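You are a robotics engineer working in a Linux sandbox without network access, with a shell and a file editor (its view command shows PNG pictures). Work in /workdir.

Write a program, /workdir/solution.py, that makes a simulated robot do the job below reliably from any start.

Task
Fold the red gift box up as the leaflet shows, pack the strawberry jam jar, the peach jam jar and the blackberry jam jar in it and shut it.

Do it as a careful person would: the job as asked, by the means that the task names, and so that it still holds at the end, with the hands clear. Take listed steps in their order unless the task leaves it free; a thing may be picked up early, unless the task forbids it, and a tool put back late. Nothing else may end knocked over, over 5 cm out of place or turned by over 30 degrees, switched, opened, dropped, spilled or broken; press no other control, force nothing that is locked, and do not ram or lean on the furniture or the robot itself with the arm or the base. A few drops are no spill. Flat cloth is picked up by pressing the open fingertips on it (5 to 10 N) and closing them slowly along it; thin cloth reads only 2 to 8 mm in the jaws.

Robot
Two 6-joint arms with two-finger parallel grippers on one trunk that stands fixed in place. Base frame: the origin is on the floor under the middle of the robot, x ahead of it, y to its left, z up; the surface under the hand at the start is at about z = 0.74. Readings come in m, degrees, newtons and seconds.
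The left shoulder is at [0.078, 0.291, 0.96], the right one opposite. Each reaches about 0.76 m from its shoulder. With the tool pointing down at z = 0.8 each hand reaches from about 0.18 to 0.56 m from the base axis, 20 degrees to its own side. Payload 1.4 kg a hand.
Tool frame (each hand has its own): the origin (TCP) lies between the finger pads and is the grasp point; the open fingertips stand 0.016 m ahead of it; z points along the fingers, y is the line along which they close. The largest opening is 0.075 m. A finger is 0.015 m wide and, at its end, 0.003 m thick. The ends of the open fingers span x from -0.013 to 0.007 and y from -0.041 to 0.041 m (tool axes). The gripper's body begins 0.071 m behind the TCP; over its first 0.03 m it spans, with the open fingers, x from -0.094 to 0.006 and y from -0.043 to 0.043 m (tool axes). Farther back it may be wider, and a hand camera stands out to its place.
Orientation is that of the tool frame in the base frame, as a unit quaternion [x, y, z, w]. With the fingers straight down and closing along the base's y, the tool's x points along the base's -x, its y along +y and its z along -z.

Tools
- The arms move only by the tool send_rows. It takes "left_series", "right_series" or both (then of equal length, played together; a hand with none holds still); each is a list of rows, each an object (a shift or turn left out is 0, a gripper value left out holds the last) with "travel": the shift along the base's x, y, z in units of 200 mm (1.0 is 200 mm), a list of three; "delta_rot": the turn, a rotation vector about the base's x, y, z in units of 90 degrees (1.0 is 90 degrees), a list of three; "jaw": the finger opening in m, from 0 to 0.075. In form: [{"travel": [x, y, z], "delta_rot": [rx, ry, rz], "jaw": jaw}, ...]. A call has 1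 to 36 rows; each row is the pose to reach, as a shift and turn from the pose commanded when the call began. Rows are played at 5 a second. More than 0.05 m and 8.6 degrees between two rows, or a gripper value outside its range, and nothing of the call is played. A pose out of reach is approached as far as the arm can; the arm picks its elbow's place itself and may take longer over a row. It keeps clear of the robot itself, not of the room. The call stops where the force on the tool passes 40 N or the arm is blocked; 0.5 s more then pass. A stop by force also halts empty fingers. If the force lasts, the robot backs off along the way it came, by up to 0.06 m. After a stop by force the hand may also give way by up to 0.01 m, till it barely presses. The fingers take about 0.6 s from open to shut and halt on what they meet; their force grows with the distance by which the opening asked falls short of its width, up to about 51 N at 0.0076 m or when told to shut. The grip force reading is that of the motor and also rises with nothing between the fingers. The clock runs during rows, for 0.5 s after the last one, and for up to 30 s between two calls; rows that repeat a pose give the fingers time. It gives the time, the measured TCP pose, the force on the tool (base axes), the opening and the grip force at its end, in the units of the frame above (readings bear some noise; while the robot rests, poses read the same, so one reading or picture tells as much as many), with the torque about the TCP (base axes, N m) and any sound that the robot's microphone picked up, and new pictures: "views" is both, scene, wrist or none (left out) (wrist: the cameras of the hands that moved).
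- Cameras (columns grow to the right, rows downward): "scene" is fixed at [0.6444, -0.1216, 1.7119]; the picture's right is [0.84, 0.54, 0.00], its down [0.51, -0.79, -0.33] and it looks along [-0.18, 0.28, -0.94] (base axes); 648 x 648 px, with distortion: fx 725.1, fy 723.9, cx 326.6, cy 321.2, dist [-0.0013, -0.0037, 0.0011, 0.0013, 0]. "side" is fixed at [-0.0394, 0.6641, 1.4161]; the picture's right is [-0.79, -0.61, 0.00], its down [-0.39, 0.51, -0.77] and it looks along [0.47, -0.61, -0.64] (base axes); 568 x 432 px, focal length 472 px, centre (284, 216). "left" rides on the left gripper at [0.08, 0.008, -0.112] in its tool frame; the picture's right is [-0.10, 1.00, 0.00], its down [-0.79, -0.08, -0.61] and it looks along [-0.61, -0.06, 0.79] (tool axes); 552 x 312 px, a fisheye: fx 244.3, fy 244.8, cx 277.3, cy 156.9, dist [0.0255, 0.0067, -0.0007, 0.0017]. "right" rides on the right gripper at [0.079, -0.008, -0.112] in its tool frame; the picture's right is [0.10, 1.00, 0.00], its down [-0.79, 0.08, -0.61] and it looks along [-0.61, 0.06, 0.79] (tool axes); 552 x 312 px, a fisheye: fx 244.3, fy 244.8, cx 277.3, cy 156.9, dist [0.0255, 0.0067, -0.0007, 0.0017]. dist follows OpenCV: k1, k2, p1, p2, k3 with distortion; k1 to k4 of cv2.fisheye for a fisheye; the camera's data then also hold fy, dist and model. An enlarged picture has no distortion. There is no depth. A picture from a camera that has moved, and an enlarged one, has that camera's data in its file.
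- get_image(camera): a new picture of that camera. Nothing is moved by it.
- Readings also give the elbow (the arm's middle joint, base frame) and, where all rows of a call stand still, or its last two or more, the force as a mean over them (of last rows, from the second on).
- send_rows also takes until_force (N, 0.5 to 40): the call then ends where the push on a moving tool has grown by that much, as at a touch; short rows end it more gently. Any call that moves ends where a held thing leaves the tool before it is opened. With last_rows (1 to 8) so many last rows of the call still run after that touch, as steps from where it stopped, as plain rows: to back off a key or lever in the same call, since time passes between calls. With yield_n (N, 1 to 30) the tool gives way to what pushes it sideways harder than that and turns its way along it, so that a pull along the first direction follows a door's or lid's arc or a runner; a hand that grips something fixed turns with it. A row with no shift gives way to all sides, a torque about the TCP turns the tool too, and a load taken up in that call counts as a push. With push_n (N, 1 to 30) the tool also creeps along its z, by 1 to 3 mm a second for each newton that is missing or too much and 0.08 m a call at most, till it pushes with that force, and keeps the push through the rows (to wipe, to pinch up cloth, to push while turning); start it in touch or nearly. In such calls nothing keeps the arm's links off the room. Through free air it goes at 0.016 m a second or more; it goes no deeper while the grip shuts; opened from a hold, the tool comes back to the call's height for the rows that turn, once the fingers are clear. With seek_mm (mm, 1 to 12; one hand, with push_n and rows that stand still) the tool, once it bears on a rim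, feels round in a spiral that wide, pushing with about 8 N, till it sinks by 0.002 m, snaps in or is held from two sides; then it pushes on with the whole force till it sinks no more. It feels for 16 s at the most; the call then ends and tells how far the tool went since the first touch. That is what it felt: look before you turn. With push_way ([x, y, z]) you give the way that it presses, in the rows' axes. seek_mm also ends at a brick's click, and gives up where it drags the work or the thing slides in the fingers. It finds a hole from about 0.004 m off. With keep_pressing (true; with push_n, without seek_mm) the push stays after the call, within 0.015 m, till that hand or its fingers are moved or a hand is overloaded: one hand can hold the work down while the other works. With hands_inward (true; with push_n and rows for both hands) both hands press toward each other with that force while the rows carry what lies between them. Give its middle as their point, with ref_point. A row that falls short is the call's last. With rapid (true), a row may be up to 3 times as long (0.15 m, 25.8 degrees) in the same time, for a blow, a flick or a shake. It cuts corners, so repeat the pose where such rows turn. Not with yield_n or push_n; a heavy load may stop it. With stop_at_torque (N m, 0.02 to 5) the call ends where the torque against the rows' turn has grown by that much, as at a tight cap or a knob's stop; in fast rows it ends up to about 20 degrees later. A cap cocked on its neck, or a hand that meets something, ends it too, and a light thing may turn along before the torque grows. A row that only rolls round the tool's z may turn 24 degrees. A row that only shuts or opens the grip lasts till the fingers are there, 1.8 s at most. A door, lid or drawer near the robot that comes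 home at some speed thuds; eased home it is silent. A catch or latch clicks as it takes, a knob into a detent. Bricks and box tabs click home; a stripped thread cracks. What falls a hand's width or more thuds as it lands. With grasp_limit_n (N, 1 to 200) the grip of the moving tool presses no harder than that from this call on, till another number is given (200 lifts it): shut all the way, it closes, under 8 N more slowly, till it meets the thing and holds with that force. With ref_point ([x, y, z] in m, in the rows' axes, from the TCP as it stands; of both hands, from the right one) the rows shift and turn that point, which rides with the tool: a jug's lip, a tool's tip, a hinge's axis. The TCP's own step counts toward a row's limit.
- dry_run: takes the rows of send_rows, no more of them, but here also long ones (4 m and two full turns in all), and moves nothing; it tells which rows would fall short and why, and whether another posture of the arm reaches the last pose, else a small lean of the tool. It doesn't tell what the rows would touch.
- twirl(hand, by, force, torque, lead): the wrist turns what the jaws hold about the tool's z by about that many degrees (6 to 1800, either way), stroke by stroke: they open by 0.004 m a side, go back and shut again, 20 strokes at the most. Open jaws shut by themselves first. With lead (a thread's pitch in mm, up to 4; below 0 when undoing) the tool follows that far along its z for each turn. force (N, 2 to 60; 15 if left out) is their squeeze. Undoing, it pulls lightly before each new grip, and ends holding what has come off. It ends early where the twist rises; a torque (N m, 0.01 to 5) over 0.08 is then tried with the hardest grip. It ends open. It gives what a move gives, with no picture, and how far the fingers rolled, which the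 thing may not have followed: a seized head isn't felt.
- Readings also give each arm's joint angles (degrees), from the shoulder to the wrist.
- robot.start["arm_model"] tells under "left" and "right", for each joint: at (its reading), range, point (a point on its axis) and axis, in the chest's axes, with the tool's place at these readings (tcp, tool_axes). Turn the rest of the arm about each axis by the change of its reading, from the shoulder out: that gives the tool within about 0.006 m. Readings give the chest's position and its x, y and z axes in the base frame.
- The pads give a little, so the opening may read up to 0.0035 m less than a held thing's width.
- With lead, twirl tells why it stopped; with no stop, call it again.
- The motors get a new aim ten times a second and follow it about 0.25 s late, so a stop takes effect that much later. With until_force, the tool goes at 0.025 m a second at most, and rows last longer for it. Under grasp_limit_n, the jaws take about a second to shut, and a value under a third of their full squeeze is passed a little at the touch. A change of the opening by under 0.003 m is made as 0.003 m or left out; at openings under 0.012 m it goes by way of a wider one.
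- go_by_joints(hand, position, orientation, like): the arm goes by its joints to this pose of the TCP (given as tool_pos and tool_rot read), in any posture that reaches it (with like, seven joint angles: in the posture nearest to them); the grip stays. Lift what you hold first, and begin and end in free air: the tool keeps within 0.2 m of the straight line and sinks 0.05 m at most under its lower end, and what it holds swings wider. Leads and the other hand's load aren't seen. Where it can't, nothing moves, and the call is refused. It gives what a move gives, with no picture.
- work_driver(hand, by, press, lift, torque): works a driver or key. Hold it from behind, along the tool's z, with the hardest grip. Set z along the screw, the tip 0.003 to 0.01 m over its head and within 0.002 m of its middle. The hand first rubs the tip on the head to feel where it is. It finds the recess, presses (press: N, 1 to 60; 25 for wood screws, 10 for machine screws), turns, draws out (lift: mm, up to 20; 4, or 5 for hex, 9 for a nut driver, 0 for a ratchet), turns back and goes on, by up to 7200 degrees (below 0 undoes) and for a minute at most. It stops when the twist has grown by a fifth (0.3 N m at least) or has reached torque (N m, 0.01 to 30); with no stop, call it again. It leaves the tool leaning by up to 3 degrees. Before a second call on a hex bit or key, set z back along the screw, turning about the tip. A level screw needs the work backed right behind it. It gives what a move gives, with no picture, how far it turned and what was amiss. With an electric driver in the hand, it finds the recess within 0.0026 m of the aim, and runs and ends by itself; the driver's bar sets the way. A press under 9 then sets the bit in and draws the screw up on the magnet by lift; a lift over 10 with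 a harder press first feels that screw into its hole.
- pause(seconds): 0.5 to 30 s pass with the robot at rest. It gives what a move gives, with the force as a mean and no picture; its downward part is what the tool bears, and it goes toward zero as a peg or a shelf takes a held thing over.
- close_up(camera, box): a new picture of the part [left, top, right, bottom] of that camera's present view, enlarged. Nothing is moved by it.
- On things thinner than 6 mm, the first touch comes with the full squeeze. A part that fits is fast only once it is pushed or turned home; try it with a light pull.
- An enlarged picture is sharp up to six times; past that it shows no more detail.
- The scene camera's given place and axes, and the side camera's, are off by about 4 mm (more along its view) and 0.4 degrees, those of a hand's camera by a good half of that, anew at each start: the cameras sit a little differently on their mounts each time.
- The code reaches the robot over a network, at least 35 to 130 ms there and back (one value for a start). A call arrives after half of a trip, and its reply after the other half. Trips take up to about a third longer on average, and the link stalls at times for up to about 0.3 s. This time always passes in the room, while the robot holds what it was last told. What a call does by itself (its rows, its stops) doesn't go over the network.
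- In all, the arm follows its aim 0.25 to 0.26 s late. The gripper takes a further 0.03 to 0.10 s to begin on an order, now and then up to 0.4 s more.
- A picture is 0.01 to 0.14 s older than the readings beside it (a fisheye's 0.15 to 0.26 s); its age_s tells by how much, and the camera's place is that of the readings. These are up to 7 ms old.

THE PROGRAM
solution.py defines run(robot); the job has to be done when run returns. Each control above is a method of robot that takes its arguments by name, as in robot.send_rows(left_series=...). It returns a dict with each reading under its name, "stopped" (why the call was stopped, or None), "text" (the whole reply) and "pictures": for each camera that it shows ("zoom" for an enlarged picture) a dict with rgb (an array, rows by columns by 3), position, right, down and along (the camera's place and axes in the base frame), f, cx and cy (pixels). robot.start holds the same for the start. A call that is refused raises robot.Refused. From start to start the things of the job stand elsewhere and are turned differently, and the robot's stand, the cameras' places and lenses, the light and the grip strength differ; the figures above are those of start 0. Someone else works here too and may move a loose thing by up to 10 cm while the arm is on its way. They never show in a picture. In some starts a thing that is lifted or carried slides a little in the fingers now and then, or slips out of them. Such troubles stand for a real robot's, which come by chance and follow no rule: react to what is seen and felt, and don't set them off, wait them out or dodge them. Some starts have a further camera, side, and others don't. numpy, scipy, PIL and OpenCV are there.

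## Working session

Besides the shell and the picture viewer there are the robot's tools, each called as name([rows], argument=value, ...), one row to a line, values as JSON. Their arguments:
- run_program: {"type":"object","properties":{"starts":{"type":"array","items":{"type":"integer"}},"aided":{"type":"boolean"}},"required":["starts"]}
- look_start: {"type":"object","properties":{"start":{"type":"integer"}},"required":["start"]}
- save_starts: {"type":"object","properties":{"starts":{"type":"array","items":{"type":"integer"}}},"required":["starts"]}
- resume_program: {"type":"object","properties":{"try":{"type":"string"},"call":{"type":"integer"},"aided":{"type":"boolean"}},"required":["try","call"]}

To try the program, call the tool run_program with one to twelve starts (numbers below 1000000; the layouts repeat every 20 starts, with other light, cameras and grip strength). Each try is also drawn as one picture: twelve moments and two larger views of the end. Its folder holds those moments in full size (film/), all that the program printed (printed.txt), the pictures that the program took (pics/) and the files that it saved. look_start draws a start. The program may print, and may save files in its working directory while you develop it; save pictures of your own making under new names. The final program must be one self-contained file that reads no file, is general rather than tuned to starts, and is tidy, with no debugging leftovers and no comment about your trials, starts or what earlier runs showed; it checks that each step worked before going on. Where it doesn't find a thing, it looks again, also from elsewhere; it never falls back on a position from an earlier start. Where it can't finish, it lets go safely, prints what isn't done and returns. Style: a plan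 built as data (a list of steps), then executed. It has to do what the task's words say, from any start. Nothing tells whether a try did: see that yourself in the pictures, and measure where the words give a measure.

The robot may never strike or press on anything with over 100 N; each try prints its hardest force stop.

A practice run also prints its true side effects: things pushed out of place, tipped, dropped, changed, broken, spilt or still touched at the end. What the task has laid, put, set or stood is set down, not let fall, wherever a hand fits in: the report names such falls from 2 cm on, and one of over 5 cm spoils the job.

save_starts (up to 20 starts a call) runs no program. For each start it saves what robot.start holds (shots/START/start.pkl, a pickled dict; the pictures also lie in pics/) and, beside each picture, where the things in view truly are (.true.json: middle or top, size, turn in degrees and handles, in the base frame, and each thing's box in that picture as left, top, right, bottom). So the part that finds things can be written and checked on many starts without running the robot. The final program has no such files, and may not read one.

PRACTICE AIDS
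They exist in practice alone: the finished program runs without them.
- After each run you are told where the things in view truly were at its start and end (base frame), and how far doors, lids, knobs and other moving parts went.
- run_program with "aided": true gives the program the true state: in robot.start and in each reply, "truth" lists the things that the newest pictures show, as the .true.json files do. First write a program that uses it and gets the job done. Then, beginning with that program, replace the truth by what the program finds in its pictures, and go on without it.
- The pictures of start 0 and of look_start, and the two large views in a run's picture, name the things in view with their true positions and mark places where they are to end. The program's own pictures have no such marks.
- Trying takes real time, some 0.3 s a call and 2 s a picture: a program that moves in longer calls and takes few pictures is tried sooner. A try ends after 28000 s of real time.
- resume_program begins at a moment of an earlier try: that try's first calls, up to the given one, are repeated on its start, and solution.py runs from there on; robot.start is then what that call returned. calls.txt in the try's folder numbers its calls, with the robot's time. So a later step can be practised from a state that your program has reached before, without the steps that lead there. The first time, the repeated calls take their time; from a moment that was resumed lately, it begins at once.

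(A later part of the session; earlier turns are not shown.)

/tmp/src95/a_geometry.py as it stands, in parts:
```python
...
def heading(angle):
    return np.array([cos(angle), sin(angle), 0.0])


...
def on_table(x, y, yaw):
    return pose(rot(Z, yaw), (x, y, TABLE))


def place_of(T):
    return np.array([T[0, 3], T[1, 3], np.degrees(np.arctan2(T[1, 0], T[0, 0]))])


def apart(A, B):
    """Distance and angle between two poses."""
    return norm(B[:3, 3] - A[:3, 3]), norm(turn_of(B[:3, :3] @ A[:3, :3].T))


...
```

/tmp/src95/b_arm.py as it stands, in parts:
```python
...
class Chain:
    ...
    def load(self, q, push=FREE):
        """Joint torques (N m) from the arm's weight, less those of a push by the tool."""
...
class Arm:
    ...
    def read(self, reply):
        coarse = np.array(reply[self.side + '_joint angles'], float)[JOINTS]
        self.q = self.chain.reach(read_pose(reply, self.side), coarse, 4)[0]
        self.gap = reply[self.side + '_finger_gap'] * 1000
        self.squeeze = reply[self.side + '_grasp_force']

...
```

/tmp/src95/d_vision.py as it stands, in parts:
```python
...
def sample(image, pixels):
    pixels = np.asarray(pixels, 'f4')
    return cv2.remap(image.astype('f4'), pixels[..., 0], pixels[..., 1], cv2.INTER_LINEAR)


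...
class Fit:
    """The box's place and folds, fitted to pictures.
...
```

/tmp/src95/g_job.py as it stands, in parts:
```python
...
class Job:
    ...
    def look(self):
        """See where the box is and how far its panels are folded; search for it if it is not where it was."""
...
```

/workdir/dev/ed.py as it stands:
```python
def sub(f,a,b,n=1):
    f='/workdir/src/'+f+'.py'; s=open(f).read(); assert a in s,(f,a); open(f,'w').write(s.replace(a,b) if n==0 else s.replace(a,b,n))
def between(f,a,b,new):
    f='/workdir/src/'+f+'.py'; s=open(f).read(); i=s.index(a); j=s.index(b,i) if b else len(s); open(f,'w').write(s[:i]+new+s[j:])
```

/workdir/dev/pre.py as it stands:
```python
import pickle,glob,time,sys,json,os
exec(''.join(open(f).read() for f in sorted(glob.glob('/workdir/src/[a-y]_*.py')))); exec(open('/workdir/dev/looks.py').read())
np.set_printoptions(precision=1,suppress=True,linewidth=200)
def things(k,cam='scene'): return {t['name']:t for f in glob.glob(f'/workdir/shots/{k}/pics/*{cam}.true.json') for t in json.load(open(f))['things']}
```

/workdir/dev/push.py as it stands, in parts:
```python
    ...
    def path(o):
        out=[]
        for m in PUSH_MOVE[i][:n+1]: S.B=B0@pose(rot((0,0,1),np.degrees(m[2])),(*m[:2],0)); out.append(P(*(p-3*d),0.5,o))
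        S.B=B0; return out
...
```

```bash
cd /workdir; cat src/d_vision.py; cat src/e_rig.py
```

```text
# ---------------------------------------------------------------- pictures

def hues(rgb):
    """How much redder than green, and how much greener than blue."""
    r, g, b = np.moveaxis(rgb, -1, 0)
    return (r - g) / (r + g + 10), (g - b) / (g + b + 10)


def is_red(rgb):
    warm, yellow = hues(rgb)
    return (warm > 0.27) & (yellow < 0.72 * warm) & (rgb[..., 0] > 22)


def is_buff(rgb):
    """The colour of the table, and of the card's cut edges."""
    warm, yellow = hues(rgb)
    return (warm < 0.22) & (yellow > 0.06) & (rgb[..., 1] > 30)


def widened(mask, pixels):
    return cv2.dilate(mask.astype('u1'), np.ones((2 * pixels + 1, 2 * pixels + 1))) > 0


def sample(image, pixels):
    pixels = np.asarray(pixels, 'f4')
    return cv2.remap(image.astype('f4'), pixels[..., 0], pixels[..., 1], cv2.INTER_LINEAR)


class View:
    """A picture and its camera's pose.  Its evidence tells how much each pixel speaks for red card."""

    def __init__(self, picture, T=None):
        self.picture, self.is_on_hand = picture, picture.get('model') == 'fisheye'
        self.T = camera_pose(picture) if T is None else T
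        self.rgb = cv2.GaussianBlur(picture['rgb'].astype('f4'), (0, 0), 0.8)
        red = is_red(self.rgb).astype('f4')
        thin = cv2.morphologyEx(red, cv2.MORPH_CLOSE, np.ones((7, 7) if self.is_on_hand else (9, 9))) > red
        self.evidence = np.where(thin, -1.5, red - is_buff(self.rgb))
        self.size = np.array(self.evidence.shape[::-1])
        self.hidden = np.zeros(self.evidence.shape, 'u1')

    def project(self, points, T=None):
        p, T = self.picture, self.T if T is None else T
        d = (np.reshape(points, (-1, 3)) - T[:3, 3]) @ T[:3, :3]
        k = p.get('dist')
        if self.is_on_hand:
            r = np.hypot(d[:, 0], d[:, 1]) + 1e-9
            t = np.arctan2(r, d[:, 2])
            xy = d[:, :2] * (t * np.polyval([*k[3::-1], 1], np.minimum(t * t, 2.5)) / r)[:, None]
        else:
            xy = d[:, :2] / np.maximum(d[:, 2:], 1)
            if k is not None:
                x, y = xy.T
                r2 = np.minimum(x * x + y * y, 2)
                g = 1 + r2 * (k[0] + r2 * k[1])
                xy = np.c_[x * g + 2 * k[2] * x * y + k[3] * (r2 + 2 * x * x),
                           y * g + k[2] * (r2 + 2 * y * y) + 2 * k[3] * x * y]
        return (xy * [p['f'], p.get('fy', p['f'])] + [p['cx'], p['cy']]).reshape(*np.shape(points)[:-1], 2)

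    def hide(self, points):
        """Note that something with these corners is in the way."""
        if len(points):
            cv2.fillConvexPoly(self.hidden, cv2.convexHull(self.project(points).astype('i4')), 1)
            self.evidence[(self.hidden > 0) & (self.evidence < 0)] = 0

    def doubt(self, mask):
        """Within the mask, take for the table only what plainly has its colour."""
        plain = (hues(self.rgb)[1] > 0.115) & (self.rgb[..., 1] > 60)
        self.evidence[mask & (self.evidence == -1) & ~plain] = 0

    def from_above(self, image, xs, ys, z):
        """The image as a map of the level plane at z; index it by [x, y]."""
        gx, gy = np.meshgrid(xs, ys, indexing='ij')
        return sample(image, self.project(np.stack([gx, gy, np.full(gx.shape, z)], -1)))

    def rims(self, placed):
        """The rims on the card's near and far faces, which way round they run, and where its thickness shows."""
        T = np.array(list(placed.values()))[OWNER]
        ends, normal = RIM @ T[:, :3, :3].swapaxes(1, 2) + T[:, None, :3, 3], T[:, :3, 2]
        sight = self.T[:3, 3] - ends[:, 0]
        side = np.sign((sight * normal).sum(1))
        up = (normal * side[:, None] * CARD / 2)[:, None]
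        return ends + up, ends - up, side, ((sight * np.cross(ends[:, 1] - ends[:, 0], normal)).sum(1) > 0) & ~PRINTED

    def draw(self, placed):
        """What the camera would see: 1 + a panel's number where that is red, the negative where it is pale."""
        near, far, side, shows = self.rims(placed)
        quads = np.clip(self.project(np.hstack([near, far[:, ::-1]])) * 8, -2e4, 2e4).round().astype('i4')
        distance = np.bincount(OWNER, norm(near[:, 0] - self.T[:3, 3], axis=1)) / np.bincount(OWNER)
        distance[0] = np.inf
        labels = np.zeros(self.evidence.shape, 'i2')
        for k in np.argsort(-distance).tolist():
            own = OWNER == k
            cv2.fillPoly(labels, quads[own & shows & ~CUT], k + 1, shift=3)
            cv2.fillPoly(labels, quads[own & shows & CUT], -k - 1, shift=3)
            cv2.fillPoly(labels, quads[None, own & ~PRINTED, 0], k + 1, shift=3)
            if (own & PRINTED & (side < 0)).any():
                cv2.fillPoly(labels, quads[None, PRINTED, 0], -k - 1, shift=3)
        return labels

    def likeness(self, placed):
        return self.evidence[self.draw(placed) > 0].sum()

    def borders(self, placed):
        """Where red should end in the picture: the panels, the pieces of rim, and the normals out of the red."""
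        labels, (near, far, side, shows) = self.draw(placed), self.rims(placed)
        which = np.r_[np.flatnonzero(CUT | ~shows), np.flatnonzero(shows)]
        ends = np.vstack([near[CUT | ~shows], far[shows]])
        way = side[which] * np.r_[np.ones((CUT | ~shows).sum()), np.where(CUT[shows], -1, 1)]
        pixels = self.project(ends)
        along = pixels[:, 1] - pixels[:, 0]
        normals = unit(along)[:, ::-1] * [-1, 1] * way[:, None]
        across = (pixels.mean(1)[:, None] + normals[:, None] * np.array([-3, -1.2, 1.5, 2.5])[:, None]).round()
        seen = labels[tuple(np.clip(across, 0, self.size - 1).astype(int).T[::-1])].T
        good = ((seen[:, :2] > 0).all(1) & (seen[:, 2:] <= 0).all(1) & (abs(seen[:, 1:3]).T == OWNER[which] + 1).any(0)
                & (abs(across - self.size / 2) < self.size / 2 - 2).all((1, 2)) & (norm(along, axis=1) > 2))
        return OWNER[which[good]], ends[good], normals[good]

    def find_borders(self, ends, normals, reach, T=None):
        """Look along the normals for where red card ends; tells also where it is found, and where it should be."""
        steps, rows = np.arange(-reach - 3, reach + 3.01, 0.5), np.arange(len(ends))
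        pixels = self.project(ends, T)
        colours = np.mean([sample(self.rgb, (pixels[:, 0] * t + pixels[:, 1] * (1 - t))[:, None]
                                  + normals[:, None] * steps[:, None]) for t in (0.1, 0.3, 0.5, 0.7, 0.9)], axis=0)
        redness, red, buff = colours[..., 0] - colours[..., 1], is_red(colours), is_buff(colours)
        drop = (redness[:, 5:-7] - redness[:, 7:-5]) / (abs(redness[:, :-12]) + 8)
        score = np.where(red[:, 1:-11] & (buff[:, 10:-2] | buff[:, 12:]), drop * (1 - 0.3 * abs(steps[6:-6]) / reach), 0)
        best = np.clip(score.argmax(1), 1, score.shape[1] - 2)
        before, peak, after = (drop[rows, best + k] for k in (-1, 0, 1))
        nudge = 0.25 * (before - after) / np.minimum(before - 2 * peak + after, -1e-6)
        clear = ~sample(self.hidden, pixels).any(1)
        found = clear & (score[rows, best] > 0.08) & (abs(nudge) < 0.8)
        in_sight = clear & (red | buff)[:, len(steps) // 2 + np.array([-5, 5])].all(1)
        return self.project(ends.mean(1), T) + normals * (steps[6 + best] + nudge)[:, None], found, in_sight


def colour_gains(picture):
    """What to multiply a camera's colours by, so that the table shows in its plain colour."""
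    view, xs, ys = View(picture), np.arange(250, 600, 5.0), np.arange(-250, 480, 5.0)
    colours = view.from_above(view.rgb, xs, ys, TABLE).reshape(-1, 3)
    colours = colours[is_buff(colours)]
    table = np.median(colours[colours[:, 1] > np.percentile(colours[:, 1], 30)], axis=0)
    return np.array([1.14, 1, 0.74]) * table[1] / table


def locate_camera(view, B, reaches, spread):
    """The camera's true pose, from the outline of the flat blank at B; also how many edge points agree."""
    x, (_, ends, normals) = np.zeros(6), view.borders(frames(FLAT, B))
    for reach in reaches:
        if len(ends) < 30:
            return view.T, 0
        seen, found, _ = view.find_borders(ends, normals, reach, view.T @ twist(x))
        if found.sum() < 30:
            return view.T, 0

        def misses(x):
            return ((view.project(ends.mean(1), view.T @ twist(x)) - seen) * normals).sum(1)[found]
        x, miss, _ = solve_robustly(misses, x, reach / 5, spread)
    return view.T @ twist(x), int((abs(miss) < 0.6).sum())


def search_box(view, angles, around=None):
    """The rough place (x, y, yaw) of the box with these folds, anywhere on the table or around a place."""
    cell, size = 5, 321
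    centre = np.array([400.0, 150.0]) if around is None else around[:2]
    xs, ys = (c + cell * (np.arange(size) - size // 2) for c in centre)
    evidence = view.from_above(view.evidence, xs, ys, TABLE)
    reach = 70 if around is None else 28
    best = (-np.inf, None)
    for yaw in np.arange(-180, 180, 4.0) if around is None else around[2] + np.arange(-48, 49, 4.0):
        shape = view.from_above(view.draw(frames(angles, on_table(*centre, yaw))) > 0, xs[90:-90], ys[90:-90], TABLE)
        score = cv2.matchTemplate(evidence, shape, cv2.TM_CCORR)[90 - reach:91 + reach, 90 - reach:91 + reach]
        cells = np.unravel_index(score.argmax(), score.shape)
        if score.max() > best[0]:
            best = (score.max(), np.r_[centre + cell * (np.array(cells) - reach), yaw])
    return best[1]


class Fit:
    """The box's place and folds, fitted to pictures.

    doubts gives each fold's spread; former gives what a fold was before it was worked on, as it may still be so.
    """

    def __init__(self, views, place, angles, doubts, former):
        self.views, self.names = views, list(angles)
        self.mean = self.x = np.r_[place, list(angles.values())]
        self.spread = np.r_[12, 12, 6, [doubts[name] for name in angles]]
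        one = np.eye(len(self.x))
        for k in (0, 1, 2, 0, 1):
            self.scan(one[k] * self.spread, [0.15, 0.3, 0.5, 0.75, 1, 1.4])
        self.refine(6, 4)
        undone = np.r_[0, 0, 0, [former.get(name, angle) - angle for name, angle in angles.items()]]
        for root in ('front', 'back', 'outerL', 'outerR'):
            self.scan(undone * [False, False, False, *(root in lineage(name) for name in angles)],
                      np.linspace(0.2, 1, 5), both_ways=False)
        for k in np.flatnonzero(self.spread[3:] > 5) + 3:
            self.scan(one[k] * (self.mean + undone - self.x) * (undone != 0), np.linspace(0.1, 1, 10), both_ways=False)
            self.scan(one[k] * self.spread, [0.3, 0.6, 0.9, 1.3, 1.8])
        self.refine(6, 4, 3)

    def shape(self, x):
        return dict(zip(self.names, x[3:])), on_table(*x[:3])

    def scan(self, way, amounts, both_ways=True):
        """Try changes of the unknowns along a way, and keep the one at which the red areas match best."""
        def worth(x):
            return (sum(view.likeness(frames(*self.shape(x))) for view in self.views)
                    - 90 * np.log1p(((x - self.mean) / self.spread) ** 2).sum())
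        if way.any():
            self.x = max(self.x + np.outer([0, *amounts, *(-a for a in amounts if both_ways)], way), key=worth)

    def refine(self, *reaches):
        """Least squares on the borders of the red; notes the share of them that are found, and what stays in doubt.

        The last three unknowns are a small shift of a hand's camera.
        """
        hangs_on = np.array([[name in lineage(panel) for name in self.names] for panel in PANELS])
        count, spread = len(self.x), np.r_[self.spread, 1, 1, 1]
        for reach in reaches:
            start, (angles, B) = np.r_[self.x, 0, 0, 0], self.shape(self.x)
            placed, rows, in_sight = frames(angles, B), [np.zeros((0, count + 5))], 0
            for view in self.views:
                panels, ends, normals = view.borders(placed)
                if not len(ends):
                    continue
                slack = reach * (1.7 if view.is_on_hand else 1)
                seen, found, visible = view.find_borders(ends, normals, np.round(slack))
                points = ends.mean(1)
                motions = [X + 0 * points, Y + 0 * points, np.cross(Z, points - B[:3, 3]) * np.radians(1)]
                for k, name in enumerate(self.names):
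                    T, panel = placed[name], PANELS[name]
                    swing = np.cross(T[:3, :3] @ panel.axis, points - apply(T, panel.crease))
                    motions.append(swing * np.radians(1) * hangs_on[panels, k, None])
                motions += [axis * view.is_on_hand + 0 * points for axis in (X, Y, Z)]
                u = view.project(points)
                slopes = ((view.project(points + np.array(motions) / 10) - u) * normals).sum(2).T * 10
                rows.append(np.c_[((u - seen) * normals).sum(1), np.full(len(u), slack / 4), slopes][found])
                in_sight += (visible | found).sum()
            miss, scale, slopes = np.split(np.vstack(rows), [1, 2], axis=1)
            mean = np.r_[np.where(abs(self.x - self.mean) < 2 * self.spread, self.mean, self.x), 0, 0, 0]
            x, miss, doubts = solve_robustly(lambda x: miss[:, 0] + slopes @ (x - start), start, scale[:, 0], spread, mean)
            self.x = x[:count]
        self.angles, self.B = self.shape(self.x)
        self.share, self.doubts = len(miss) / max(in_sight, 25), dict(zip(self.names, doubts[3:]))


JAR_WIDTH, JAR_HEIGHT = 42.0, 35.0
LID_HUES = {'strawberry': (-12, 39), 'peach': (41, 88), 'blackberry': (-120, -15)}


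def find_lid(view, name, around, reach):
    """The middle of a jar's dotted lid, at the height of the point around and within reach of it; or None."""
    xs, ys = (c + np.arange(-reach - 26, reach + 27.0) for c in around[:2])
    rgb = view.from_above(view.picture['rgb'], xs, ys, around[2])
    light = cv2.GaussianBlur(np.log(rgb[..., 1:].sum(2) + 20), (0, 0), 1.1)
    xx, yy, xy = (cv2.Sobel(light, -1, *order) / 4 for order in ((2, 0), (0, 2), (1, 1)))
    dots = -(xx + yy) / 2 - 1.5 * np.hypot((xx - yy) / 2, xy) > 0.010
    dotted = cv2.dilate(dots.astype('f4'), cv2.getStructuringElement(cv2.MORPH_ELLIPSE, (5, 5)))
    warm, yellow = hues(cv2.GaussianBlur(rgb, (0, 0), 3))
    hued = (np.digitize(np.degrees(np.arctan2(yellow, warm)), LID_HUES[name]) == 1) & (np.hypot(warm, yellow) > 0.05)
    radius = np.hypot(*np.mgrid[-26:27, -26:27])
    disc, ring = radius < 20, abs(radius - 24) < 2.5
    kernel = disc / disc.sum() - 0.3 * ring / ring.sum()
    score = cv2.matchTemplate(dotted * hued, kernel.astype('f4'), cv2.TM_CCORR)
    if score.max() < 0.5:
        return None
    middle = around + np.r_[np.unravel_index(score.argmax(), score.shape), reach] - reach
    away = unit((middle - view.T[:3, 3]) * [1, 1, 0])
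    ways = np.array([rot(Z, angle) @ away for angle in range(-110, 111, 5)])
    trials = middle + np.array(list(product(np.arange(-3, 3.1, 0.5), np.arange(-3, 3.1, 0.5), [0])))
    inside, outside = (sample(view.rgb, view.project(trials[:, None] + r * ways)) for r in (19.8, 22.2))
    return trials[norm((inside - outside).mean(1), axis=1).argmax()]


# ---------------------------------------------------------------- moving

Aim = namedtuple('Aim', 'T push jaw', defaults=(FREE, None))


def lean(toward, tilt, camera):
    """Tool axes: the fingers point down, tilted toward a level direction; the camera's side is given."""
    x = unit([camera[0], camera[1], 0])
    return rot(np.cross(unit([toward[0], toward[1], 0]), Z), tilt) @ np.c_[x, np.cross(-Z, x), -Z]


def at(place, R, point=TIP, force=None, jaw=None):
    """The aim that puts a point of the tool at a place, pushing there with a force."""
    push = FREE if force is None else np.r_[force, np.cross(R @ point, force) / 1000]
    return Aim(pose(R, place - R @ point), push, jaw)


def fingertip(R, toward, gap, corner=0):
    """The end of the pad of the finger that lies toward a direction."""
    return TIP + [corner, np.sign(R[:, 1] @ toward) * gap / 2, 0]


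def placed(B, aim):
    return Aim(B @ aim.T, (aim.push.reshape(2, 3) @ B[:3, :3].T).ravel(), aim.jaw)


def backed(aim, distance):
    """The same aim, drawn back along the fingers and without its push."""
    return Aim(aim.T @ shift(0, 0, -distance), FREE, aim.jaw)


def raised(aim, height):
    return Aim(shift(0, 0, height) @ aim.T, FREE, aim.jaw)


class Rig:
    """Both arms, and the calls that move them."""

    def __init__(self, robot):
        self.robot = robot
        self.arms = {side: Arm(robot.start, side) for side in HANDS}
        self.clicks = 0
        self.adrift = set()     # the hands whose commanded pose is known only roughly

    def move(self, hand, aims, speed=20, spin=5, rest=2, **options):
        """Take the tool through the aims on straight lines, by at most speed mm and spin degrees a row."""
        arm, rows = self.arms[hand], []
        last, row = Aim(arm.aim, arm.row.push, arm.row.jaw), arm.row
        for aim in aims:
            aim = aim._replace(jaw=last.jaw if aim.jaw is None else aim.jaw)
            distance, angle = apart(last.T, aim.T)
            count = int(np.ceil(max(distance / speed, angle / spin, norm((aim.push - last.push)[:3]) / 2.5,
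                                    abs(aim.jaw - last.jaw) / max(speed, 5), 0.1)))
            steps = np.arange(1, count + 1.0)
            if rest and aim.T is aims[-1].T and distance > 8 * count:
                steps = np.insert(steps, -1, count - 0.25)
            for t in steps / count:
                push = last.push + t * (aim.push - last.push)
                q = arm.solve(blend(last.T, aim.T, t), row.q, row.way, push)
                way = np.clip(row.way + (q - row.q) / 0.12, -1, 1)
                jaw = last.jaw + t * (aim.jaw - last.jaw)
                row = arm.make_row(q, way, push, jaw if aim.jaw or jaw > LEAST_SHUT else 0)
                rows.append(row)
            last = aim
        return self.play({hand: rows + [row] * rest}, **options)

    def swing(self, routes, jaw=None, rest=2, **options):
        """Take free arms through postures, joint by joint; the fingers go to jaw at the end."""
        plans = {}
        for hand, route in routes.items():
            arm = self.arms[hand]
            if hand in self.adrift:
                self.anchor(hand)
            arm.bias, row, plans[hand] = np.zeros(6), arm.row, []
            for goal in route:
                for q in np.linspace(row.q, goal, int(abs(goal - row.q).max() / 6.5) + 2)[1:]:
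                    way = np.clip(row.way + (q - row.q) / 0.12, -1, 1)
                    row = arm.make_row(q, way, FREE, row.jaw)
                    plans[hand].append(row)
                plans[hand].append(row)
            plans[hand].append(row if jaw is None else row._replace(jaw=jaw))
        count = max(map(len, plans.values())) + rest - 2
        return self.play({hand: rows + rows[-1:] * (count - len(rows)) for hand, rows in plans.items()}, **options)

    def grip(self, hand, jaw, force=200, rows=4):
        """Move the fingers alone; gives the opening at which they end."""
        arm = self.arms[hand]
        self.play({hand: [arm.row._replace(jaw=jaw)] * rows}, grasp_limit_n=force)
        return arm.gap

    def settle(self, hand, tolerance=2.5, limit=1):
        """Nudge an arm until its fingertips are where they are aimed, by at most limit degrees a joint."""
        arm = self.arms[hand]
        for _ in range(3):
            if norm(apply(arm.now, TIP) - apply(arm.aim, TIP)) < tolerance:
                break
            row, miss = arm.row, arm.row.q - arm.q
            off = abs(miss) > 0.2
            arm.bias = np.clip(arm.bias + (miss - 0.15 * np.sign(miss)) * (off & (miss * row.way > 0)), -limit, limit)
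            self.play({hand: [arm.make_row(row.q, np.where(off, np.sign(miss), row.way), row.push, row.jaw)] * 2})

    def anchor(self, hand):
        """Rows count from the pose last commanded, which a stop leaves unknown: command a known one."""
        arm = self.arms[hand]
        T, like = arm.row.command, np.zeros(7)
        like[JOINTS] = arm.q
        try:
            arm.read(self.robot.go_by_joints(hand=hand, position=list(T[:3, 3] / 1000), like=list(like),
                                             orientation=list(Rotation.from_matrix(T[:3, :3]).as_quat())))
            self.adrift.discard(hand)
        except self.robot.Refused:
            pass

    def play(self, plans, slips=3, **options):
        """Send the hands' rows, in as many calls as it takes; go on after a stop for card shifting in the fingers."""
        queue, commands = [], {hand: self.arms[hand].row.command for hand in plans}
        for rows in zip(*plans.values()):
            rows = dict(zip(plans, rows))
            count = int(max(max(np.divide(apart(commands[h], rows[h].command), (46, 8.2))) for h in rows)) + 1
            queue += [{h: row._replace(command=blend(commands[h], row.command, k / count)) for h, row in rows.items()}
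                      for k in range(1, count + 1)]
            commands = {h: row.command for h, row in rows.items()}
        while queue:
            batch = queue[:36]
            series = {hand + '_series': [self.order(hand, rows[hand]) for rows in batch] for hand in plans}
            reply = self.robot.send_rows(**series, **options)
            for arm in self.arms.values():
                arm.read(reply)
            for hand, row in batch[-1].items():
                self.arms[hand].row = row
            self.clicks += 'click' in str(reply.get('heard'))
            stop = reply['stopped'] or next((key for key in reply if 'out of reach' in key), None)
            if not stop:
                queue = queue[36:]
                continue
            for hand in HANDS if reply['stopped'] else plans:
                arm = self.arms[hand]
                before, arm.row = arm.row, Row(read_pose(reply, hand), arm.q, np.zeros(6), FREE, arm.row.jaw)
                self.adrift.add(hand)
                if not reply['stopped']:
                    self.anchor(hand)
                elif hand not in plans and before.push.any() and slips:
                    self.play({hand: [before] * 2}, 0)
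            if 'left the tool' not in stop or not slips:
                raise (Trouble if reply['stopped'] else Cramped)(stop)
            done = int(''.join(filter(str.isdigit, stop.split('row')[-1][:4])) or 1)
            rest = queue[min(done, len(batch)) - 1:]
            return self.play({hand: [rows[hand] for rows in rest] for hand in plans}, slips - 1, **options)

    def order(self, hand, row):
        start = self.arms[hand].row.command
        return {'travel': list((row.command[:3, 3] - start[:3, 3]) / 200),
                'delta_rot': list(turn_of(row.command[:3, :3] @ start[:3, :3].T) / 90),
                'jaw': float(row.jaw) / 1000}
```

```bash
cd /workdir; cat dev/t_looks.py; echo ------; cat /tmp/t3.py; echo ------; cat dev/looks.py; echo ------; cat dev/aid.py; echo -----; cat dev/st.py; cat dev/from.sh; cat dev/mk.sh
```

```text
exec(open('/workdir/dev/pre.py').read())
import random
mode=sys.argv[1]
fs=sorted(glob.glob('/workdir/runs/092_start*/look*.pkl')+glob.glob('/workdir/runs/089_start*/look*.pkl')); fs=[f for f in fs if 'start27' not in f or int(f[-7:-4])<450]; random.seed(2); fs=random.sample(fs,420); out=[]; C=Counter(); L=[]
for f in fs:
    d=load(f)
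    if d['step']>7: continue
    for v,m in zip(d['V'],d['masks']):
        m=np.unpackbits(m)[:v.evidence.size].reshape(v.evidence.shape)>0
        plain=(hues(v.rgb)[1]>0.115)&(v.rgb[...,1]>60) if 'p' in mode else False
        red=v.evidence>0
        v.evidence[(v.evidence<0)&~m&~plain]=0
        if 'l' in mode:
            k=7 if v.is_on_hand else 9
            v.evidence[(cv2.morphologyEx(red.astype('u1'),cv2.MORPH_CLOSE,np.ones((k,k)))>0)&~red]=-1.5
    place,angles,doubts,former=d['guess']
    angles={k:(d['ang'][k] if k in d['fresh'] and k[:3] not in ('top','inn') and abs(a-d['ang'][k])>12 and k not in former else a) for k,a in angles.items()}
    F=Fit(d['V'],place,angles,doubts,former); e=place_of(inv(d['B'])@F.B)
    bad={k:v-d['ang'][k] for k,v in F.angles.items() if k in d['fresh'] and k[:3] not in ('top','inn')}
    out.append([norm(e[:2]),abs(e[2]),F.share,max(map(abs,bad.values()),default=0)])
    for k,v in bad.items():
        if abs(v)>8: C[k]+=1; L.append('%s %s %.0f%+.0f'%(d['name'],k,d['ang'][k],v))
out=np.array(out); np.set_printoptions(precision=2); print(mode,np.percentile(out,[5,50,90,97],axis=0).T.round(2).tolist(),sum(C.values()),dict(C))
open('/tmp/L_'+mode,'w').write('\n'.join(sorted(L)))
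------
exec(open('/workdir/dev/pre.py').read())
imgs=[]
for n in (517,583,630):
    d=load(f'/workdir/runs/095_start216/look{n}.pkl')
    for v,m in zip(d['V'],d['masks']): v.evidence[np.unpackbits(m)[:v.evidence.size].reshape(v.evidence.shape)==0]=0
    F=Fit(d['V'],*d['guess']); print(n,F.share,len(d['V']))
    for v in d['V']: imgs+=[marks(v,F),ev(v)]
sheet(imgs,'/tmp/v.png',h=400,cols=4)
------
# saved looks: load(), outline(), sheet()
import glob,os,pickle
def load(f):
    d=pickle.load(open(f,'rb')); d['V']=[View({**p,'rgb':cv2.imdecode(p['rgb'],1)},T) for p,T in d['views']]; d['name']=f.split('runs/')[-1].replace('_start','s').replace('/look',':')[:-4]; return d
def outline(view,B,ang,img=None,color=(0,255,0),names=None):
    img=view.picture['rgb'].copy() if img is None else img
    for n,T in frames(ang,B).items():
        if names is None or n in names: cv2.polylines(img,[np.clip(view.project(apply(T,polyline([*PANELS[n].outline,PANELS[n].outline[0]],8)))*8,-2e4,2e4).astype('i4')],False,color,1,cv2.LINE_AA,3)
    return img
def ev(view): return np.stack([(view.evidence>0)*255,(view.evidence<0)*200,(view.evidence==0)*120],-1).astype('u1')
def sheet(imgs,file,h=330,cols=4):
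    imgs=[cv2.resize(i,(int(i.shape[1]*h/i.shape[0]),h),interpolation=cv2.INTER_AREA) for i in imgs]; rows=[np.hstack(imgs[k:k+cols]) for k in range(0,len(imgs),cols)]; w=max(r.shape[1] for r in rows)
    cv2.imwrite(file,np.vstack([np.pad(r,((0,0),(0,w-r.shape[1]),(0,0))) for r in rows])[...,::-1])
def pic(f):
    j=json.load(open(f+'.json')); j['rgb']=cv2.imread(f+'.png')[...,::-1].copy(); return j
def marks(view,F,reach=2):
    img=view.picture['rgb'].copy(); panels,ends,normals=view.borders(frames(F.angles,F.B))
    if len(ends):
        seen,found,vis=view.find_borders(ends,normals,round(reach*(1.7 if view.picture.get('model')=='fisheye' else 1))); u=view.project(ends.mean(1)); m=abs(((u-seen)*normals).sum(1))
        for p,f,v,x in zip(u,found,vis,m): cv2.circle(img,tuple(int(c) for c in p.round()),2,(0,255,0) if f and x<1 else (255,255,0) if f else (0,0,255) if v else (255,255,255),-1)
    return img
------
# ---- development harness: truth instead of pictures, a log of every call, saved states for resuming
import pickle, os, sys, inspect
TN={'front wall':'front','back wall':'back','lid':'lid','tuck flap':'tuck'}
for e,w in (('L','left'),('R','right')):
    TN.update({f'{w} front ear':'front ear'+e,f'{w} back ear':'back ear'+e,f'{w} lid wing':'wing'+e,f'{w} outer wall':'outer'+e,f'{w} wall top':'top'+e,f'{w} inner wall':'inner'+e})
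class Spy:
    def __init__(s,robot):
        s.r=robot; s.start=robot.start; s.Refused=robot.Refused; s.n=0; s.ang={}; s.B=None; s.jars={}; s.z=(0,0); s.clock=0; s.job=None; s.log=open('log.txt','w'); s.shown={}; s.k=0; s.step=0; s.D=None; s.fresh={}; s.see(robot.start)
    def see(s,r):
        s.clock=r.get('clock',s.clock)
        for t in r.get('truth',[]):
            n=t['name']
            if n=='red gift box': s.B0=on_table(t['centre'][0]*1e3,t['centre'][1]*1e3,t['yaw']); s.B=None if s.D is None else s.D@s.B0; s.z=(t['centre'][2]*1e3-741,t['tilt'])
            elif n[13:] in TN: s.ang[TN[n[13:]]]=t['now']; s.fresh[TN[n[13:]]]=s.n
            elif 'jam' in n and s.D is not None: s.jars[n.split()[0]]=(apply(s.D,np.array(t['centre'])*1e3+JAR_HEIGHT/2*Z),t['tilt'])
    def __getattr__(s,name):
        f=getattr(s.r,name)
        def call(**k):
            r=f(**k); s.n+=1; s.see(r); s.last=r
            odd={x:r[x] for x in r if not x.startswith(('left_','right_','chest','arm_m')) and x not in ('text','clock','pictures','truth','stops so far') and 'joints allow' not in x and r[x]}
            if odd: s.say('   !!',str(odd)[:230])
            return r
        return call
    def say(s,*a): print(*a,file=s.log,flush=True)
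    def report(s,hands):
        if any(f.function=='calibrate' for f in inspect.stack(0)): return
        job=s.job; st=[f for f in inspect.stack(0)[2:] if f.function not in ('move','play','<module>','run','main','_run_code','_run_module_as_main','swing','grip','perform','_perform','work_through','go')]
        name='/'.join(f.function for f in st[:2][::-1]); i=lambda v:','.join('%.0f'%x for x in v); out=[f'{s.n} {s.clock:.0f}s {name}']
        B=s.B if s.B is not None else job.B
        if B is not None and job.B is not None:
            for h in hands:
                a=job.arms[h]; out.append(f"{h[0]}({i(apply(inv(B)@a.now,TIP))}) e({i(B[:3,:3].T@(apply(a.now,TIP)-apply(a.aim,TIP)))}) g{a.gap:.1f}"+(f" S{s.last[h+'_grasp_force']:.0f}" if a.gap>a.row.jaw+2 else '')+(f" r({i(B[:3,:3].T@w)})" if abs(w:=turn_of(a.now[:3,:3]@a.aim[:3,:3].T)).max()>2.5 else ''))
            for k,v in s.ang.items():
                if abs(v-s.shown.get(k,0))>0.9: out.append(f'{k.replace(" ","")}={v:.0f}'); s.shown[k]=v
            d=np.r_[place_of(inv(job.B)@B),s.z]
            if abs(d).max()>1.6: out.append('box '+i(d))
            for k,(p,t) in s.jars.items():
                if norm(p-s.shown.get(k,p))>1.5: out.append(f'{k[:5]}({i(apply(inv(B),p))})t{t}')
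                if k not in s.shown or norm(p-s.shown[k])>1.5: s.shown[k]=p
        s.say(*out)
def spy_on(job):
    spy=job.robot; spy.job=job
_play=Rig.play
def play(self,plans,*a,**k):
    try: return _play(self,plans,*a,**k)
    finally: self.robot.report(list(plans))
Rig.play=play
SAVE=True
_Job=Job.__init__
def job_init(s,robot): _Job(s,robot); getattr(robot,"r",robot).job=s
Job.__init__=job_init
_Fit=Fit.__init__
def fit_init(self,views,place,angles,doubts,former): self.given=(place,dict(angles),doubts,former); _Fit(self,views,place,angles,doubts,former); Fit.last=self
Fit.__init__=fit_init
_look=Job.look
def look(job):
    spy=job.robot; n=spy.n
    try: _look(job)
    finally:
        F=Fit.last
        if spy.D is None and job.B is not None: spy.D=job.B@inv(spy.B0); spy.B=job.B
        if spy.B is not None:
            e=place_of(inv(spy.B)@F.B); bad={k:v-spy.ang.get(k,0) for k,v in F.angles.items() if spy.fresh.get(k,0)>n and abs(v-spy.ang.get(k,0))>(12 if k[:3] in ('top','inn') and 'top'+k[-1] in F.angles else 6)}
            odd=bad or abs(e).max()>3 or F.share<.64 or spy.n-n>2
            if odd: spy.say('   LOOK',spy.n,e.round(1),'%.2f'%F.share,*[f'{k}:{spy.ang.get(k,0):.0f}{v:+.0f}' for k,v in bad.items()],'calls',spy.n-n)
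            if SAVE and (odd or len(job.angles)>2): pickle.dump(dict(views=[({**v.picture,'rgb':cv2.imencode('.jpg',v.picture['rgb'],[cv2.IMWRITE_JPEG_QUALITY,97,cv2.IMWRITE_JPEG_SAMPLING_FACTOR,cv2.IMWRITE_JPEG_SAMPLING_FACTOR_444])[1]},v.T) for v in F.views],guess=F.given,masks=[np.packbits(v.evidence!=0) for v in F.views],B=spy.B,ang=dict(spy.ang),fresh=[k for k in spy.ang if spy.fresh.get(k,0)>n],jars=dict(spy.jars),step=spy.step),open('look%03d.pkl'%spy.n,'wb'))
Job.look=look
_find_lid=find_lid
def find_lid(view,name,around,reach):
    p=_find_lid(view,name,around,reach); spy=SPY[0]
    if name in spy.jars: spy.say('   LID',name,reach,view.picture.get('model'),None if p is None else (p-spy.jars[name][0]).round(1))
    return p
SPY=[None]; STOP=[]
class Halt(BaseException): pass
_perform=perform
def perform(job,step):
    spy=job.robot; spy.job=job; SPY[0]=spy
    if any(w in step.what if isinstance(w,str) else w==spy.step for w in STOP): raise Halt
    spy.say('##',spy.step,step.what,job.B is not None and place_of(job.B).round())
    def action(*a):
        try: step.action(*a)
        except Trouble as t:
            import traceback; where='/'.join(f'{f.name}' for f in traceback.extract_tb(t.__traceback__)[1:]); spy.say('TROUBLE',t,where); snap(job,'trouble'); raise
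    _perform(job,step._replace(action=action))
    if not is_finished(job,step): spy.say('UNFINISHED',{k:round(v) for k,v in job.angles.items()})
    if spy.step>0 or 'left' in step.what: mark(job)
def go(job,first=0):
    try:
        for k in range(first,len(PLAN)):
            job.robot.step=k
            if left:=work_through(job,PLAN[k]): job.robot.say('GIVE UP'); return give_up(job,left[:1])
        job.robot.say('FINISHED'); print('finished')
    except Halt: pass
    finally: snap(job,'end',half=130)
def snap(job,name,camera='scene',half=190):
    spy=job.robot; spy.k+=1; v=View(spy.get_image(camera=camera)['pictures'][camera]); rgb=v.picture['rgb']
    if half and job.B is not None:
        u=v.project(apply(job.B,[[0,20,50]]))[0]; w=half*v.picture['f']/norm(v.T[:3,3]-job.B[:3,3]); size=np.array(rgb.shape[1::-1])-1
        rgb=spy.close_up(camera=camera,box=[int(x) for x in (*np.clip(u-w,0,size),*np.clip(u+w,0,size))])['pictures']['zoom']['rgb']
    cv2.imwrite(f'p{spy.n:03d}_{name}_{camera}.png',rgb[...,::-1])
def key(r): return '/workdir/dev/state/n%.1f_%.0f.pkl'%(r['clock'],sum(r['left_joint angles'])+sum(r['right_joint angles']))
def pack(x):
    if isinstance(x,tuple) and hasattr(x,'_fields'): return ('NT',type(x).__name__,[pack(v) for v in x])
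    if isinstance(x,dict): return {k:pack(v) for k,v in x.items()}
    return [pack(v) for v in x] if isinstance(x,list) else x
def unpack(x):
    if isinstance(x,tuple) and len(x)==3 and isinstance(x[0],str) and x[0]=='NT': return globals()[x[1]](*list(map(unpack,x[2]))[:len(globals()[x[1]]._fields)])
    if isinstance(x,dict): return {k:unpack(v) for k,v in x.items()}
    return [unpack(v) for v in x] if isinstance(x,list) else x
def mark(job,name=''):
    spy=job.robot; r=spy.pause(seconds=0.5)
    arms={h:{**a.__dict__,'chain':a.chain.__dict__} for h,a in job.arms.items()}
    d=dict(job={k:v for k,v in job.__dict__.items() if k not in ('robot','rig','room','arms','so_far_so_good')},room=job.room.__dict__,arms=arms,rig={k:v for k,v in job.rig.__dict__.items() if k not in ('robot','arms')},spy={k:getattr(spy,k) for k in 'n ang B B0 D jars shown step'.split()})
    pickle.dump(pack(d),open(key(r),'wb')); spy.say('MARK',name,spy.n,r['clock'])
def restore(robot,file=None):
    spy=Spy(robot); d=unpack(pickle.load(open(file or key(robot.start),'rb'))); spy.__dict__.update(d['spy'])
    spy.start=pickle.load(open('/workdir/shots/10/start.pkl','rb')); job=Job(spy); job.__dict__.update(d['job']); job.room.__dict__.update(d['room']); job.rig.__dict__.update(d['rig'])
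    for h,a in job.arms.items():
        x=d['arms'][h]; a.chain.__dict__.update(x.pop('chain')); a.__dict__.update(x); a.__dict__.setdefault('squeeze',0)
    spy.job=job; SPY[0]=spy; job.so_far_so_good=lambda:True; return job
-----
# offline: job=state(clock) restores a marked state
exec(open('/workdir/dev/pre.py').read())
_src=open('/workdir/dev/aid.py').read(); exec(_src[_src.index('def pack('):_src.index('def mark(')])
def state(clock):
    f=sorted(glob.glob('/workdir/dev/state/n%s*pkl'%clock),key=os.path.getmtime)[-1]; d=unpack(pickle.load(open(f,'rb')))
    class R: start=pickle.load(open('/workdir/shots/10/start.pkl','rb')); Refused=KeyboardInterrupt
    job=Job(R); job.__dict__.update(d['job']); job.room.__dict__.update(d['room']); job.rig.__dict__.update(d['rig']); job.truth=d['spy']
    for h,a in job.arms.items():
        x=d['arms'][h]; a.chain.__dict__.update(x.pop('chain')); a.__dict__.update(x)
    return job
# usage: from.sh ["STOP list"]  -> builds a solution that resumes where the mark was made
cd /workdir; cat > dev/x4.py <<F
STOP[:]=[$1]
def run(robot):
    job=restore(robot); go(job,job.robot.step)
F
sh dev/mk.sh x4
cd /workdir; cat src/[a-y]_*.py dev/aid.py dev/$1.py > solution.py
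```

```bash
cd /workdir; python3 - <<'E'
import sys; sys.path.insert(0,'dev')
from ed import *
sub('d_vision',"""        in_sight = clear & (red | buff)[:, len(steps) // 2 + np.array([-5, 5])].all(1)
""","""        beside = pixels.mean(1)[:, None] + normals[:, None] * [[-2.5], [2.5]]
        in_sight = clear & (sample(self.evidence != 0, beside) > 0.5).all(1)
""")
E
cat > dev/t_share.py <<'E'
exec(open('/workdir/dev/pre.py').read())
import random
part=int(sys.argv[1])
fs=sorted(glob.glob('/workdir/runs/095_start*/look*.pkl')+glob.glob('/workdir/runs/093_start*/look*.pkl')); random.seed(2); fs=random.sample(fs,260)+sorted(glob.glob('/workdir/runs/095_start216/look[56]*.pkl')); rng=np.random.default_rng(part)
out=[]
for f in fs[part::2]:
    d=load(f)
    for v,m in zip(d['V'],d['masks']): v.evidence[np.unpackbits(m)[:v.evidence.size].reshape(v.evidence.shape)==0]=0
    place,angles,doubts,former=d['guess']
    F=Fit(d['V'],*d['guess']); e=place_of(inv(d['B'])@F.B)
    a=rng.uniform(0,360); r=rng.uniform(25,100); p2=np.array(place)+np.r_[r*heading(a)[:2],rng.uniform(-20,20)]
    G=Fit(d['V'],p2,angles,doubts,former)
    if apart(G.B,on_table(*p2))[0]>12: G=Fit(d['V'],place_of(G.B),angles,doubts,former)
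    g=place_of(inv(d['B'])@G.B)
    out.append((d['name'],d['step'],F.share,norm(e[:2]),G.share,norm(g[:2]),abs(g[2])))
pickle.dump(out,open(f'/tmp/share{part}.pkl','wb'))
E
(python3 dev/t_share.py 0 & python3 dev/t_share.py 1; wait); python3 - <<'E'
import pickle,numpy as np
o=pickle.load(open('/tmp/share0.pkl','rb'))+pickle.load(open('/tmp/share1.pkl','rb'))
print(len(o))
for r in sorted(o,key=lambda r:r[2])[:14]: print(r[0],r[1],np.round(r[2:4],2))
print('wrong fits')
w=[r for r in o if r[5]>5 or r[6]>4]; print(len(w))
for r in sorted(w,key=lambda r:-r[4])[:14]: print(r[0],r[1],np.round(r[4:],2))
E
```

```text
283
095s216:517 7 [0.65 0.65]
093s207:505 7 [0.66 0.42]
093s204:436 6 [0.66 2.05]
093s206:409 6 [0.67 2.2 ]
093s206:397 5 [0.69 2.15]
095s216:528 7 [0.69 0.89]
093s202:548 5 [0.69 0.83]
095s216:590 7 [0.7  0.35]
095s219:246 3 [0.7 1. ]
093s206:426 6 [0.71 2.23]
095s216:619 7 [0.71 0.4 ]
095s213:433 6 [0.71 2.81]
095s216:431 5 [0.71 0.33]
093s208:452 6 [0.73 0.65]
wrong fits
41
095s221:423 6 [ 0.5  10.54  1.21]
093s211:539 8 [ 0.47 65.51  0.23]
093s204:464 6 [ 0.47 11.65  0.2 ]
093s204:530 8 [ 0.46 50.75  0.13]
095s214:487 7 [ 0.43 26.52  0.55]
095s216:561 7 [4.200e-01 5.378e+01 5.000e-02]
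095s212:503 7 [3.800e-01 4.804e+01 2.000e-02]
093s207:505 7 [ 0.38 34.15  0.83]
095s218:307 3 [0.34 5.94 4.14]
093s210:231 3 [ 0.34 14.39  5.59]
093s204:192 3 [ 0.33 12.75  2.73]
093s201:267 3 [0.33 5.68 5.12]
095s216:517 7 [0.3  8.85 0.46]
093s201:414 5 [0.28 5.38 5.8 ]
```

```bash
cd /workdir; for d in runs/095_start221 runs/095_start212 runs/095_start217; do echo $d; sed -n '/## 8 tuck/,/MARK/p' $d/log.txt | cut -c1-200 | head -28; done
```

```text
runs/095_start221
## 8 tuck the lid in [413. 161. -81.]
495 962s shut_lid/bend_tuck r(58,2,139) e(0,-4,-1) g2.1 S58 lid=13 tuck=94 peach(2,3,38)t0
496 965s approach/travel l(-6,30,176) e(1,-1,-0) g64.7 back=90
499 968s action/shut_lid l(6,22,141) e(0,-0,-2) g64.7
500 970s action/shut_lid l(5,12,136) e(-0,3,-1) g43.0 tuck=96 box 0,3,0,0,0
501 972s shut_lid/let_go r(102,3,145) e(-0,2,-1) g14.1 lid=15 tuck=94 box 0,5,0,0,0 straw(48,1,38)t0 peach(0,2,38)t0
502 976s action/shut_lid l(3,2,103) e(-2,1,-2) g35.7 lid=30 tuck=132 box -0,2,1,0,0 straw(48,1,38)t0 peach(1,2,38)t0 black(-51,2,38)t0
503 979s action/shut_lid l(3,-13,80) e(-1,4,3) g40.9 lid=55 tuck=126 box -0,2,1,0,0
504 982s action/shut_lid l(3,-27,74) e(-2,7,-2) g56.3 front=91 lid=77 tuck=74 straw(48,1,38)t0 peach(1,2,38)t0
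505 985s action/shut_lid l(4,-27,76) e(-1,6,2) g55.9 lid=84 tuck=60
506 987s action/shut_lid l(4,-13,72) e(-2,-0,3) g27.5 tuck=58 box -1,-7,1,0,0 straw(49,3,38)t0 peach(2,4,38)t0 black(-50,3,38)t0
507 990s shut_lid/press_home l(4,-14,68) e(-1,1,5) g27.7 lid=86 tuck=42 box -1,-7,1,0,0
508 994s stand_by/let_go l(5,-12,154) e(-0,3,-0) g27.7 lid=52 tuck=59 box -1,-7,1,0,0
509 997s stand_by/travel l(-212,22,151) e(0,0,1) g27.7 box -1,-7,1,0,0
UNFINISHED {'front': 91, 'tuck': 57, 'back': 91, 'lid': 52, 'innerR': 97, 'innerL': 96, 'back earR': 90, 'front earR': 90, 'outerR': 91, 'topR': 86, 'back earL': 90, 'front earL': 90, 'outerL': 90, 't
MARK  512 998.7
## 8 tuck the lid in [404. 159. -80.]
TROUBLE out of the right arm's reach shut_lid/bend_tuck/hold_tuck/take/approach/travel/solve
UNFINISHED {'front': 91, 'tuck': 57, 'back': 91, 'lid': 52, 'innerR': 97, 'innerL': 96, 'back earR': 90, 'front earR': 90, 'outerR': 91, 'topR': 86, 'back earL': 90, 'front earL': 90, 'outerL': 90, 't
MARK  517 1001.0
runs/095_start212
## 8 tuck the lid in [423. 142. -82.]
526 991s shut_lid/bend_tuck r(58,5,139) e(-0,-4,-1) g2.2 S28 lid=12 tuck=95
527 994s approach/travel l(-6,31,174) e(2,-0,-2) g64.4
530 997s action/shut_lid l(3,26,142) e(-1,1,-2) g64.4
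531 999s action/shut_lid l(2,16,137) e(-2,3,-1) g43.4 tuck=97
532 1001s shut_lid/let_go r(100,5,147) e(-2,2,2) g14.0 back=91 lid=13 tuck=96 box 1,3,0,0,0 straw(48,-2,38)t0 peach(-1,0,38)t0
   !! {'stopped': 'stopped in row 12 (left hand): the held thing left the tool; the commanded pose is now the measured one', 'stopped in row 12 (left hand)': 'the held thing left the tool; the command
534 1006s action/shut_lid l(2,0,103) e(-2,-1,-2) g36.1 lid=34 tuck=128 box 1,2,0,0,0
534 1006s action/shut_lid l(2,0,103) e(-2,-1,-2) g36.1 box 1,2,0,0,0
535 1009s action/shut_lid l(2,-15,80) e(-2,2,2) g39.8 lid=59 tuck=124 box 1,2,0,0,0
536 1012s action/shut_lid l(1,-29,69) e(-5,0,-6) g57.3 lid=84 tuck=96 box -2,-5,2,0,0 straw(49,-0,38)t0 peach(0,0,38)t0 black(-46,-0,38)t0
537 1015s action/shut_lid l(2,-27,72) e(-4,1,-2) g56.9 front=89 lid=92 tuck=88 box -2,-5,2,0,0
538 1016s action/shut_lid l(1,-18,68) e(-5,-5,-2) g27.9 box -2,-8,3,0,0 straw(49,-1,38)t0 black(-47,1,38)t0
539 1019s shut_lid/press_home l(2,-20,62) e(-4,-5,-2) g28.2 box -2,-8,3,0,0
540 1023s stand_by/let_go l(7,-12,155) e(1,3,0) g28.3 box -2,-8,3,0,0
542 1027s stand_by/travel l(-211,30,150) e(0,1,-1) g28.3 box -2,-8,3,0,0
MARK  545 1028.6
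runs/095_start217
## 8 tuck the lid in [425. 158. -80.]
510 980s shut_lid/bend_tuck r(60,-1,138) e(2,-5,-3) g1.9 lid=16 tuck=91 box -1,1,2,0,0 straw(44,1,38)t0
511 983s approach/travel l(-3,28,175) e(2,-2,-1) g64.5 box -1,1,2,0,0
514 986s action/shut_lid l(7,20,142) e(0,2,0) g67.5
515 988s action/shut_lid l(5,10,135) e(-1,3,-1) g44.7 tuck=92 peach(0,0,38)t0
516 990s shut_lid/let_go r(105,-0,145) e(-0,0,-0) g13.9 lid=18 tuck=91 box -2,4,1,0,0 straw(45,-0,38)t0 peach(1,-1,38)t0 black(-49,0,38)t0
   !! {'stopped': 'stopped in row 11 (left hand): the held thing left the tool; the commanded pose is now the measured one', 'stopped in row 11 (left hand)': 'the held thing left the tool; the command
518 994s action/shut_lid l(6,-7,105) e(-1,-6,0) g36.4 back=91 lid=38 tuck=118 box -2,4,1,0,0
518 994s action/shut_lid l(6,-7,105) e(-1,-6,0) g36.4 box -2,4,1,0,0
519 997s action/shut_lid l(6,-24,76) e(-1,-5,-2) g41.3 lid=66 tuck=109 box -2,4,1,0,0
520 1000s action/shut_lid l(2,-31,70) e(-5,2,-6) g54.8 lid=83 tuck=96 box -4,-2,3,0,0 straw(44,0,38)t0 peach(-0,-1,38)t0 black(-49,-0,38)t0
521 1003s action/shut_lid l(3,-30,71) e(-4,2,-2) g54.4 front=89 lid=92 tuck=88 box -4,-2,3,0,0
522 1005s action/shut_lid l(2,-20,68) e(-5,-5,-2) g27.4 box -4,-6,5,0,0 straw(45,-0,38)t0 peach(-0,-1,38)t0 black(-49,0,38)t0
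523 1008s shut_lid/press_home l(3,-22,62) e(-4,-5,-2) g27.6 box -4,-6,5,0,0
524 1011s stand_by/let_go l(6,-14,155) e(-1,2,0) g27.6 box -4,-6,5,0,0
526 1015s stand_by/travel l(-210,35,151) e(-2,-1,0) g27.6 box -4,-6,5,0,0
MARK  529 1016.8
```

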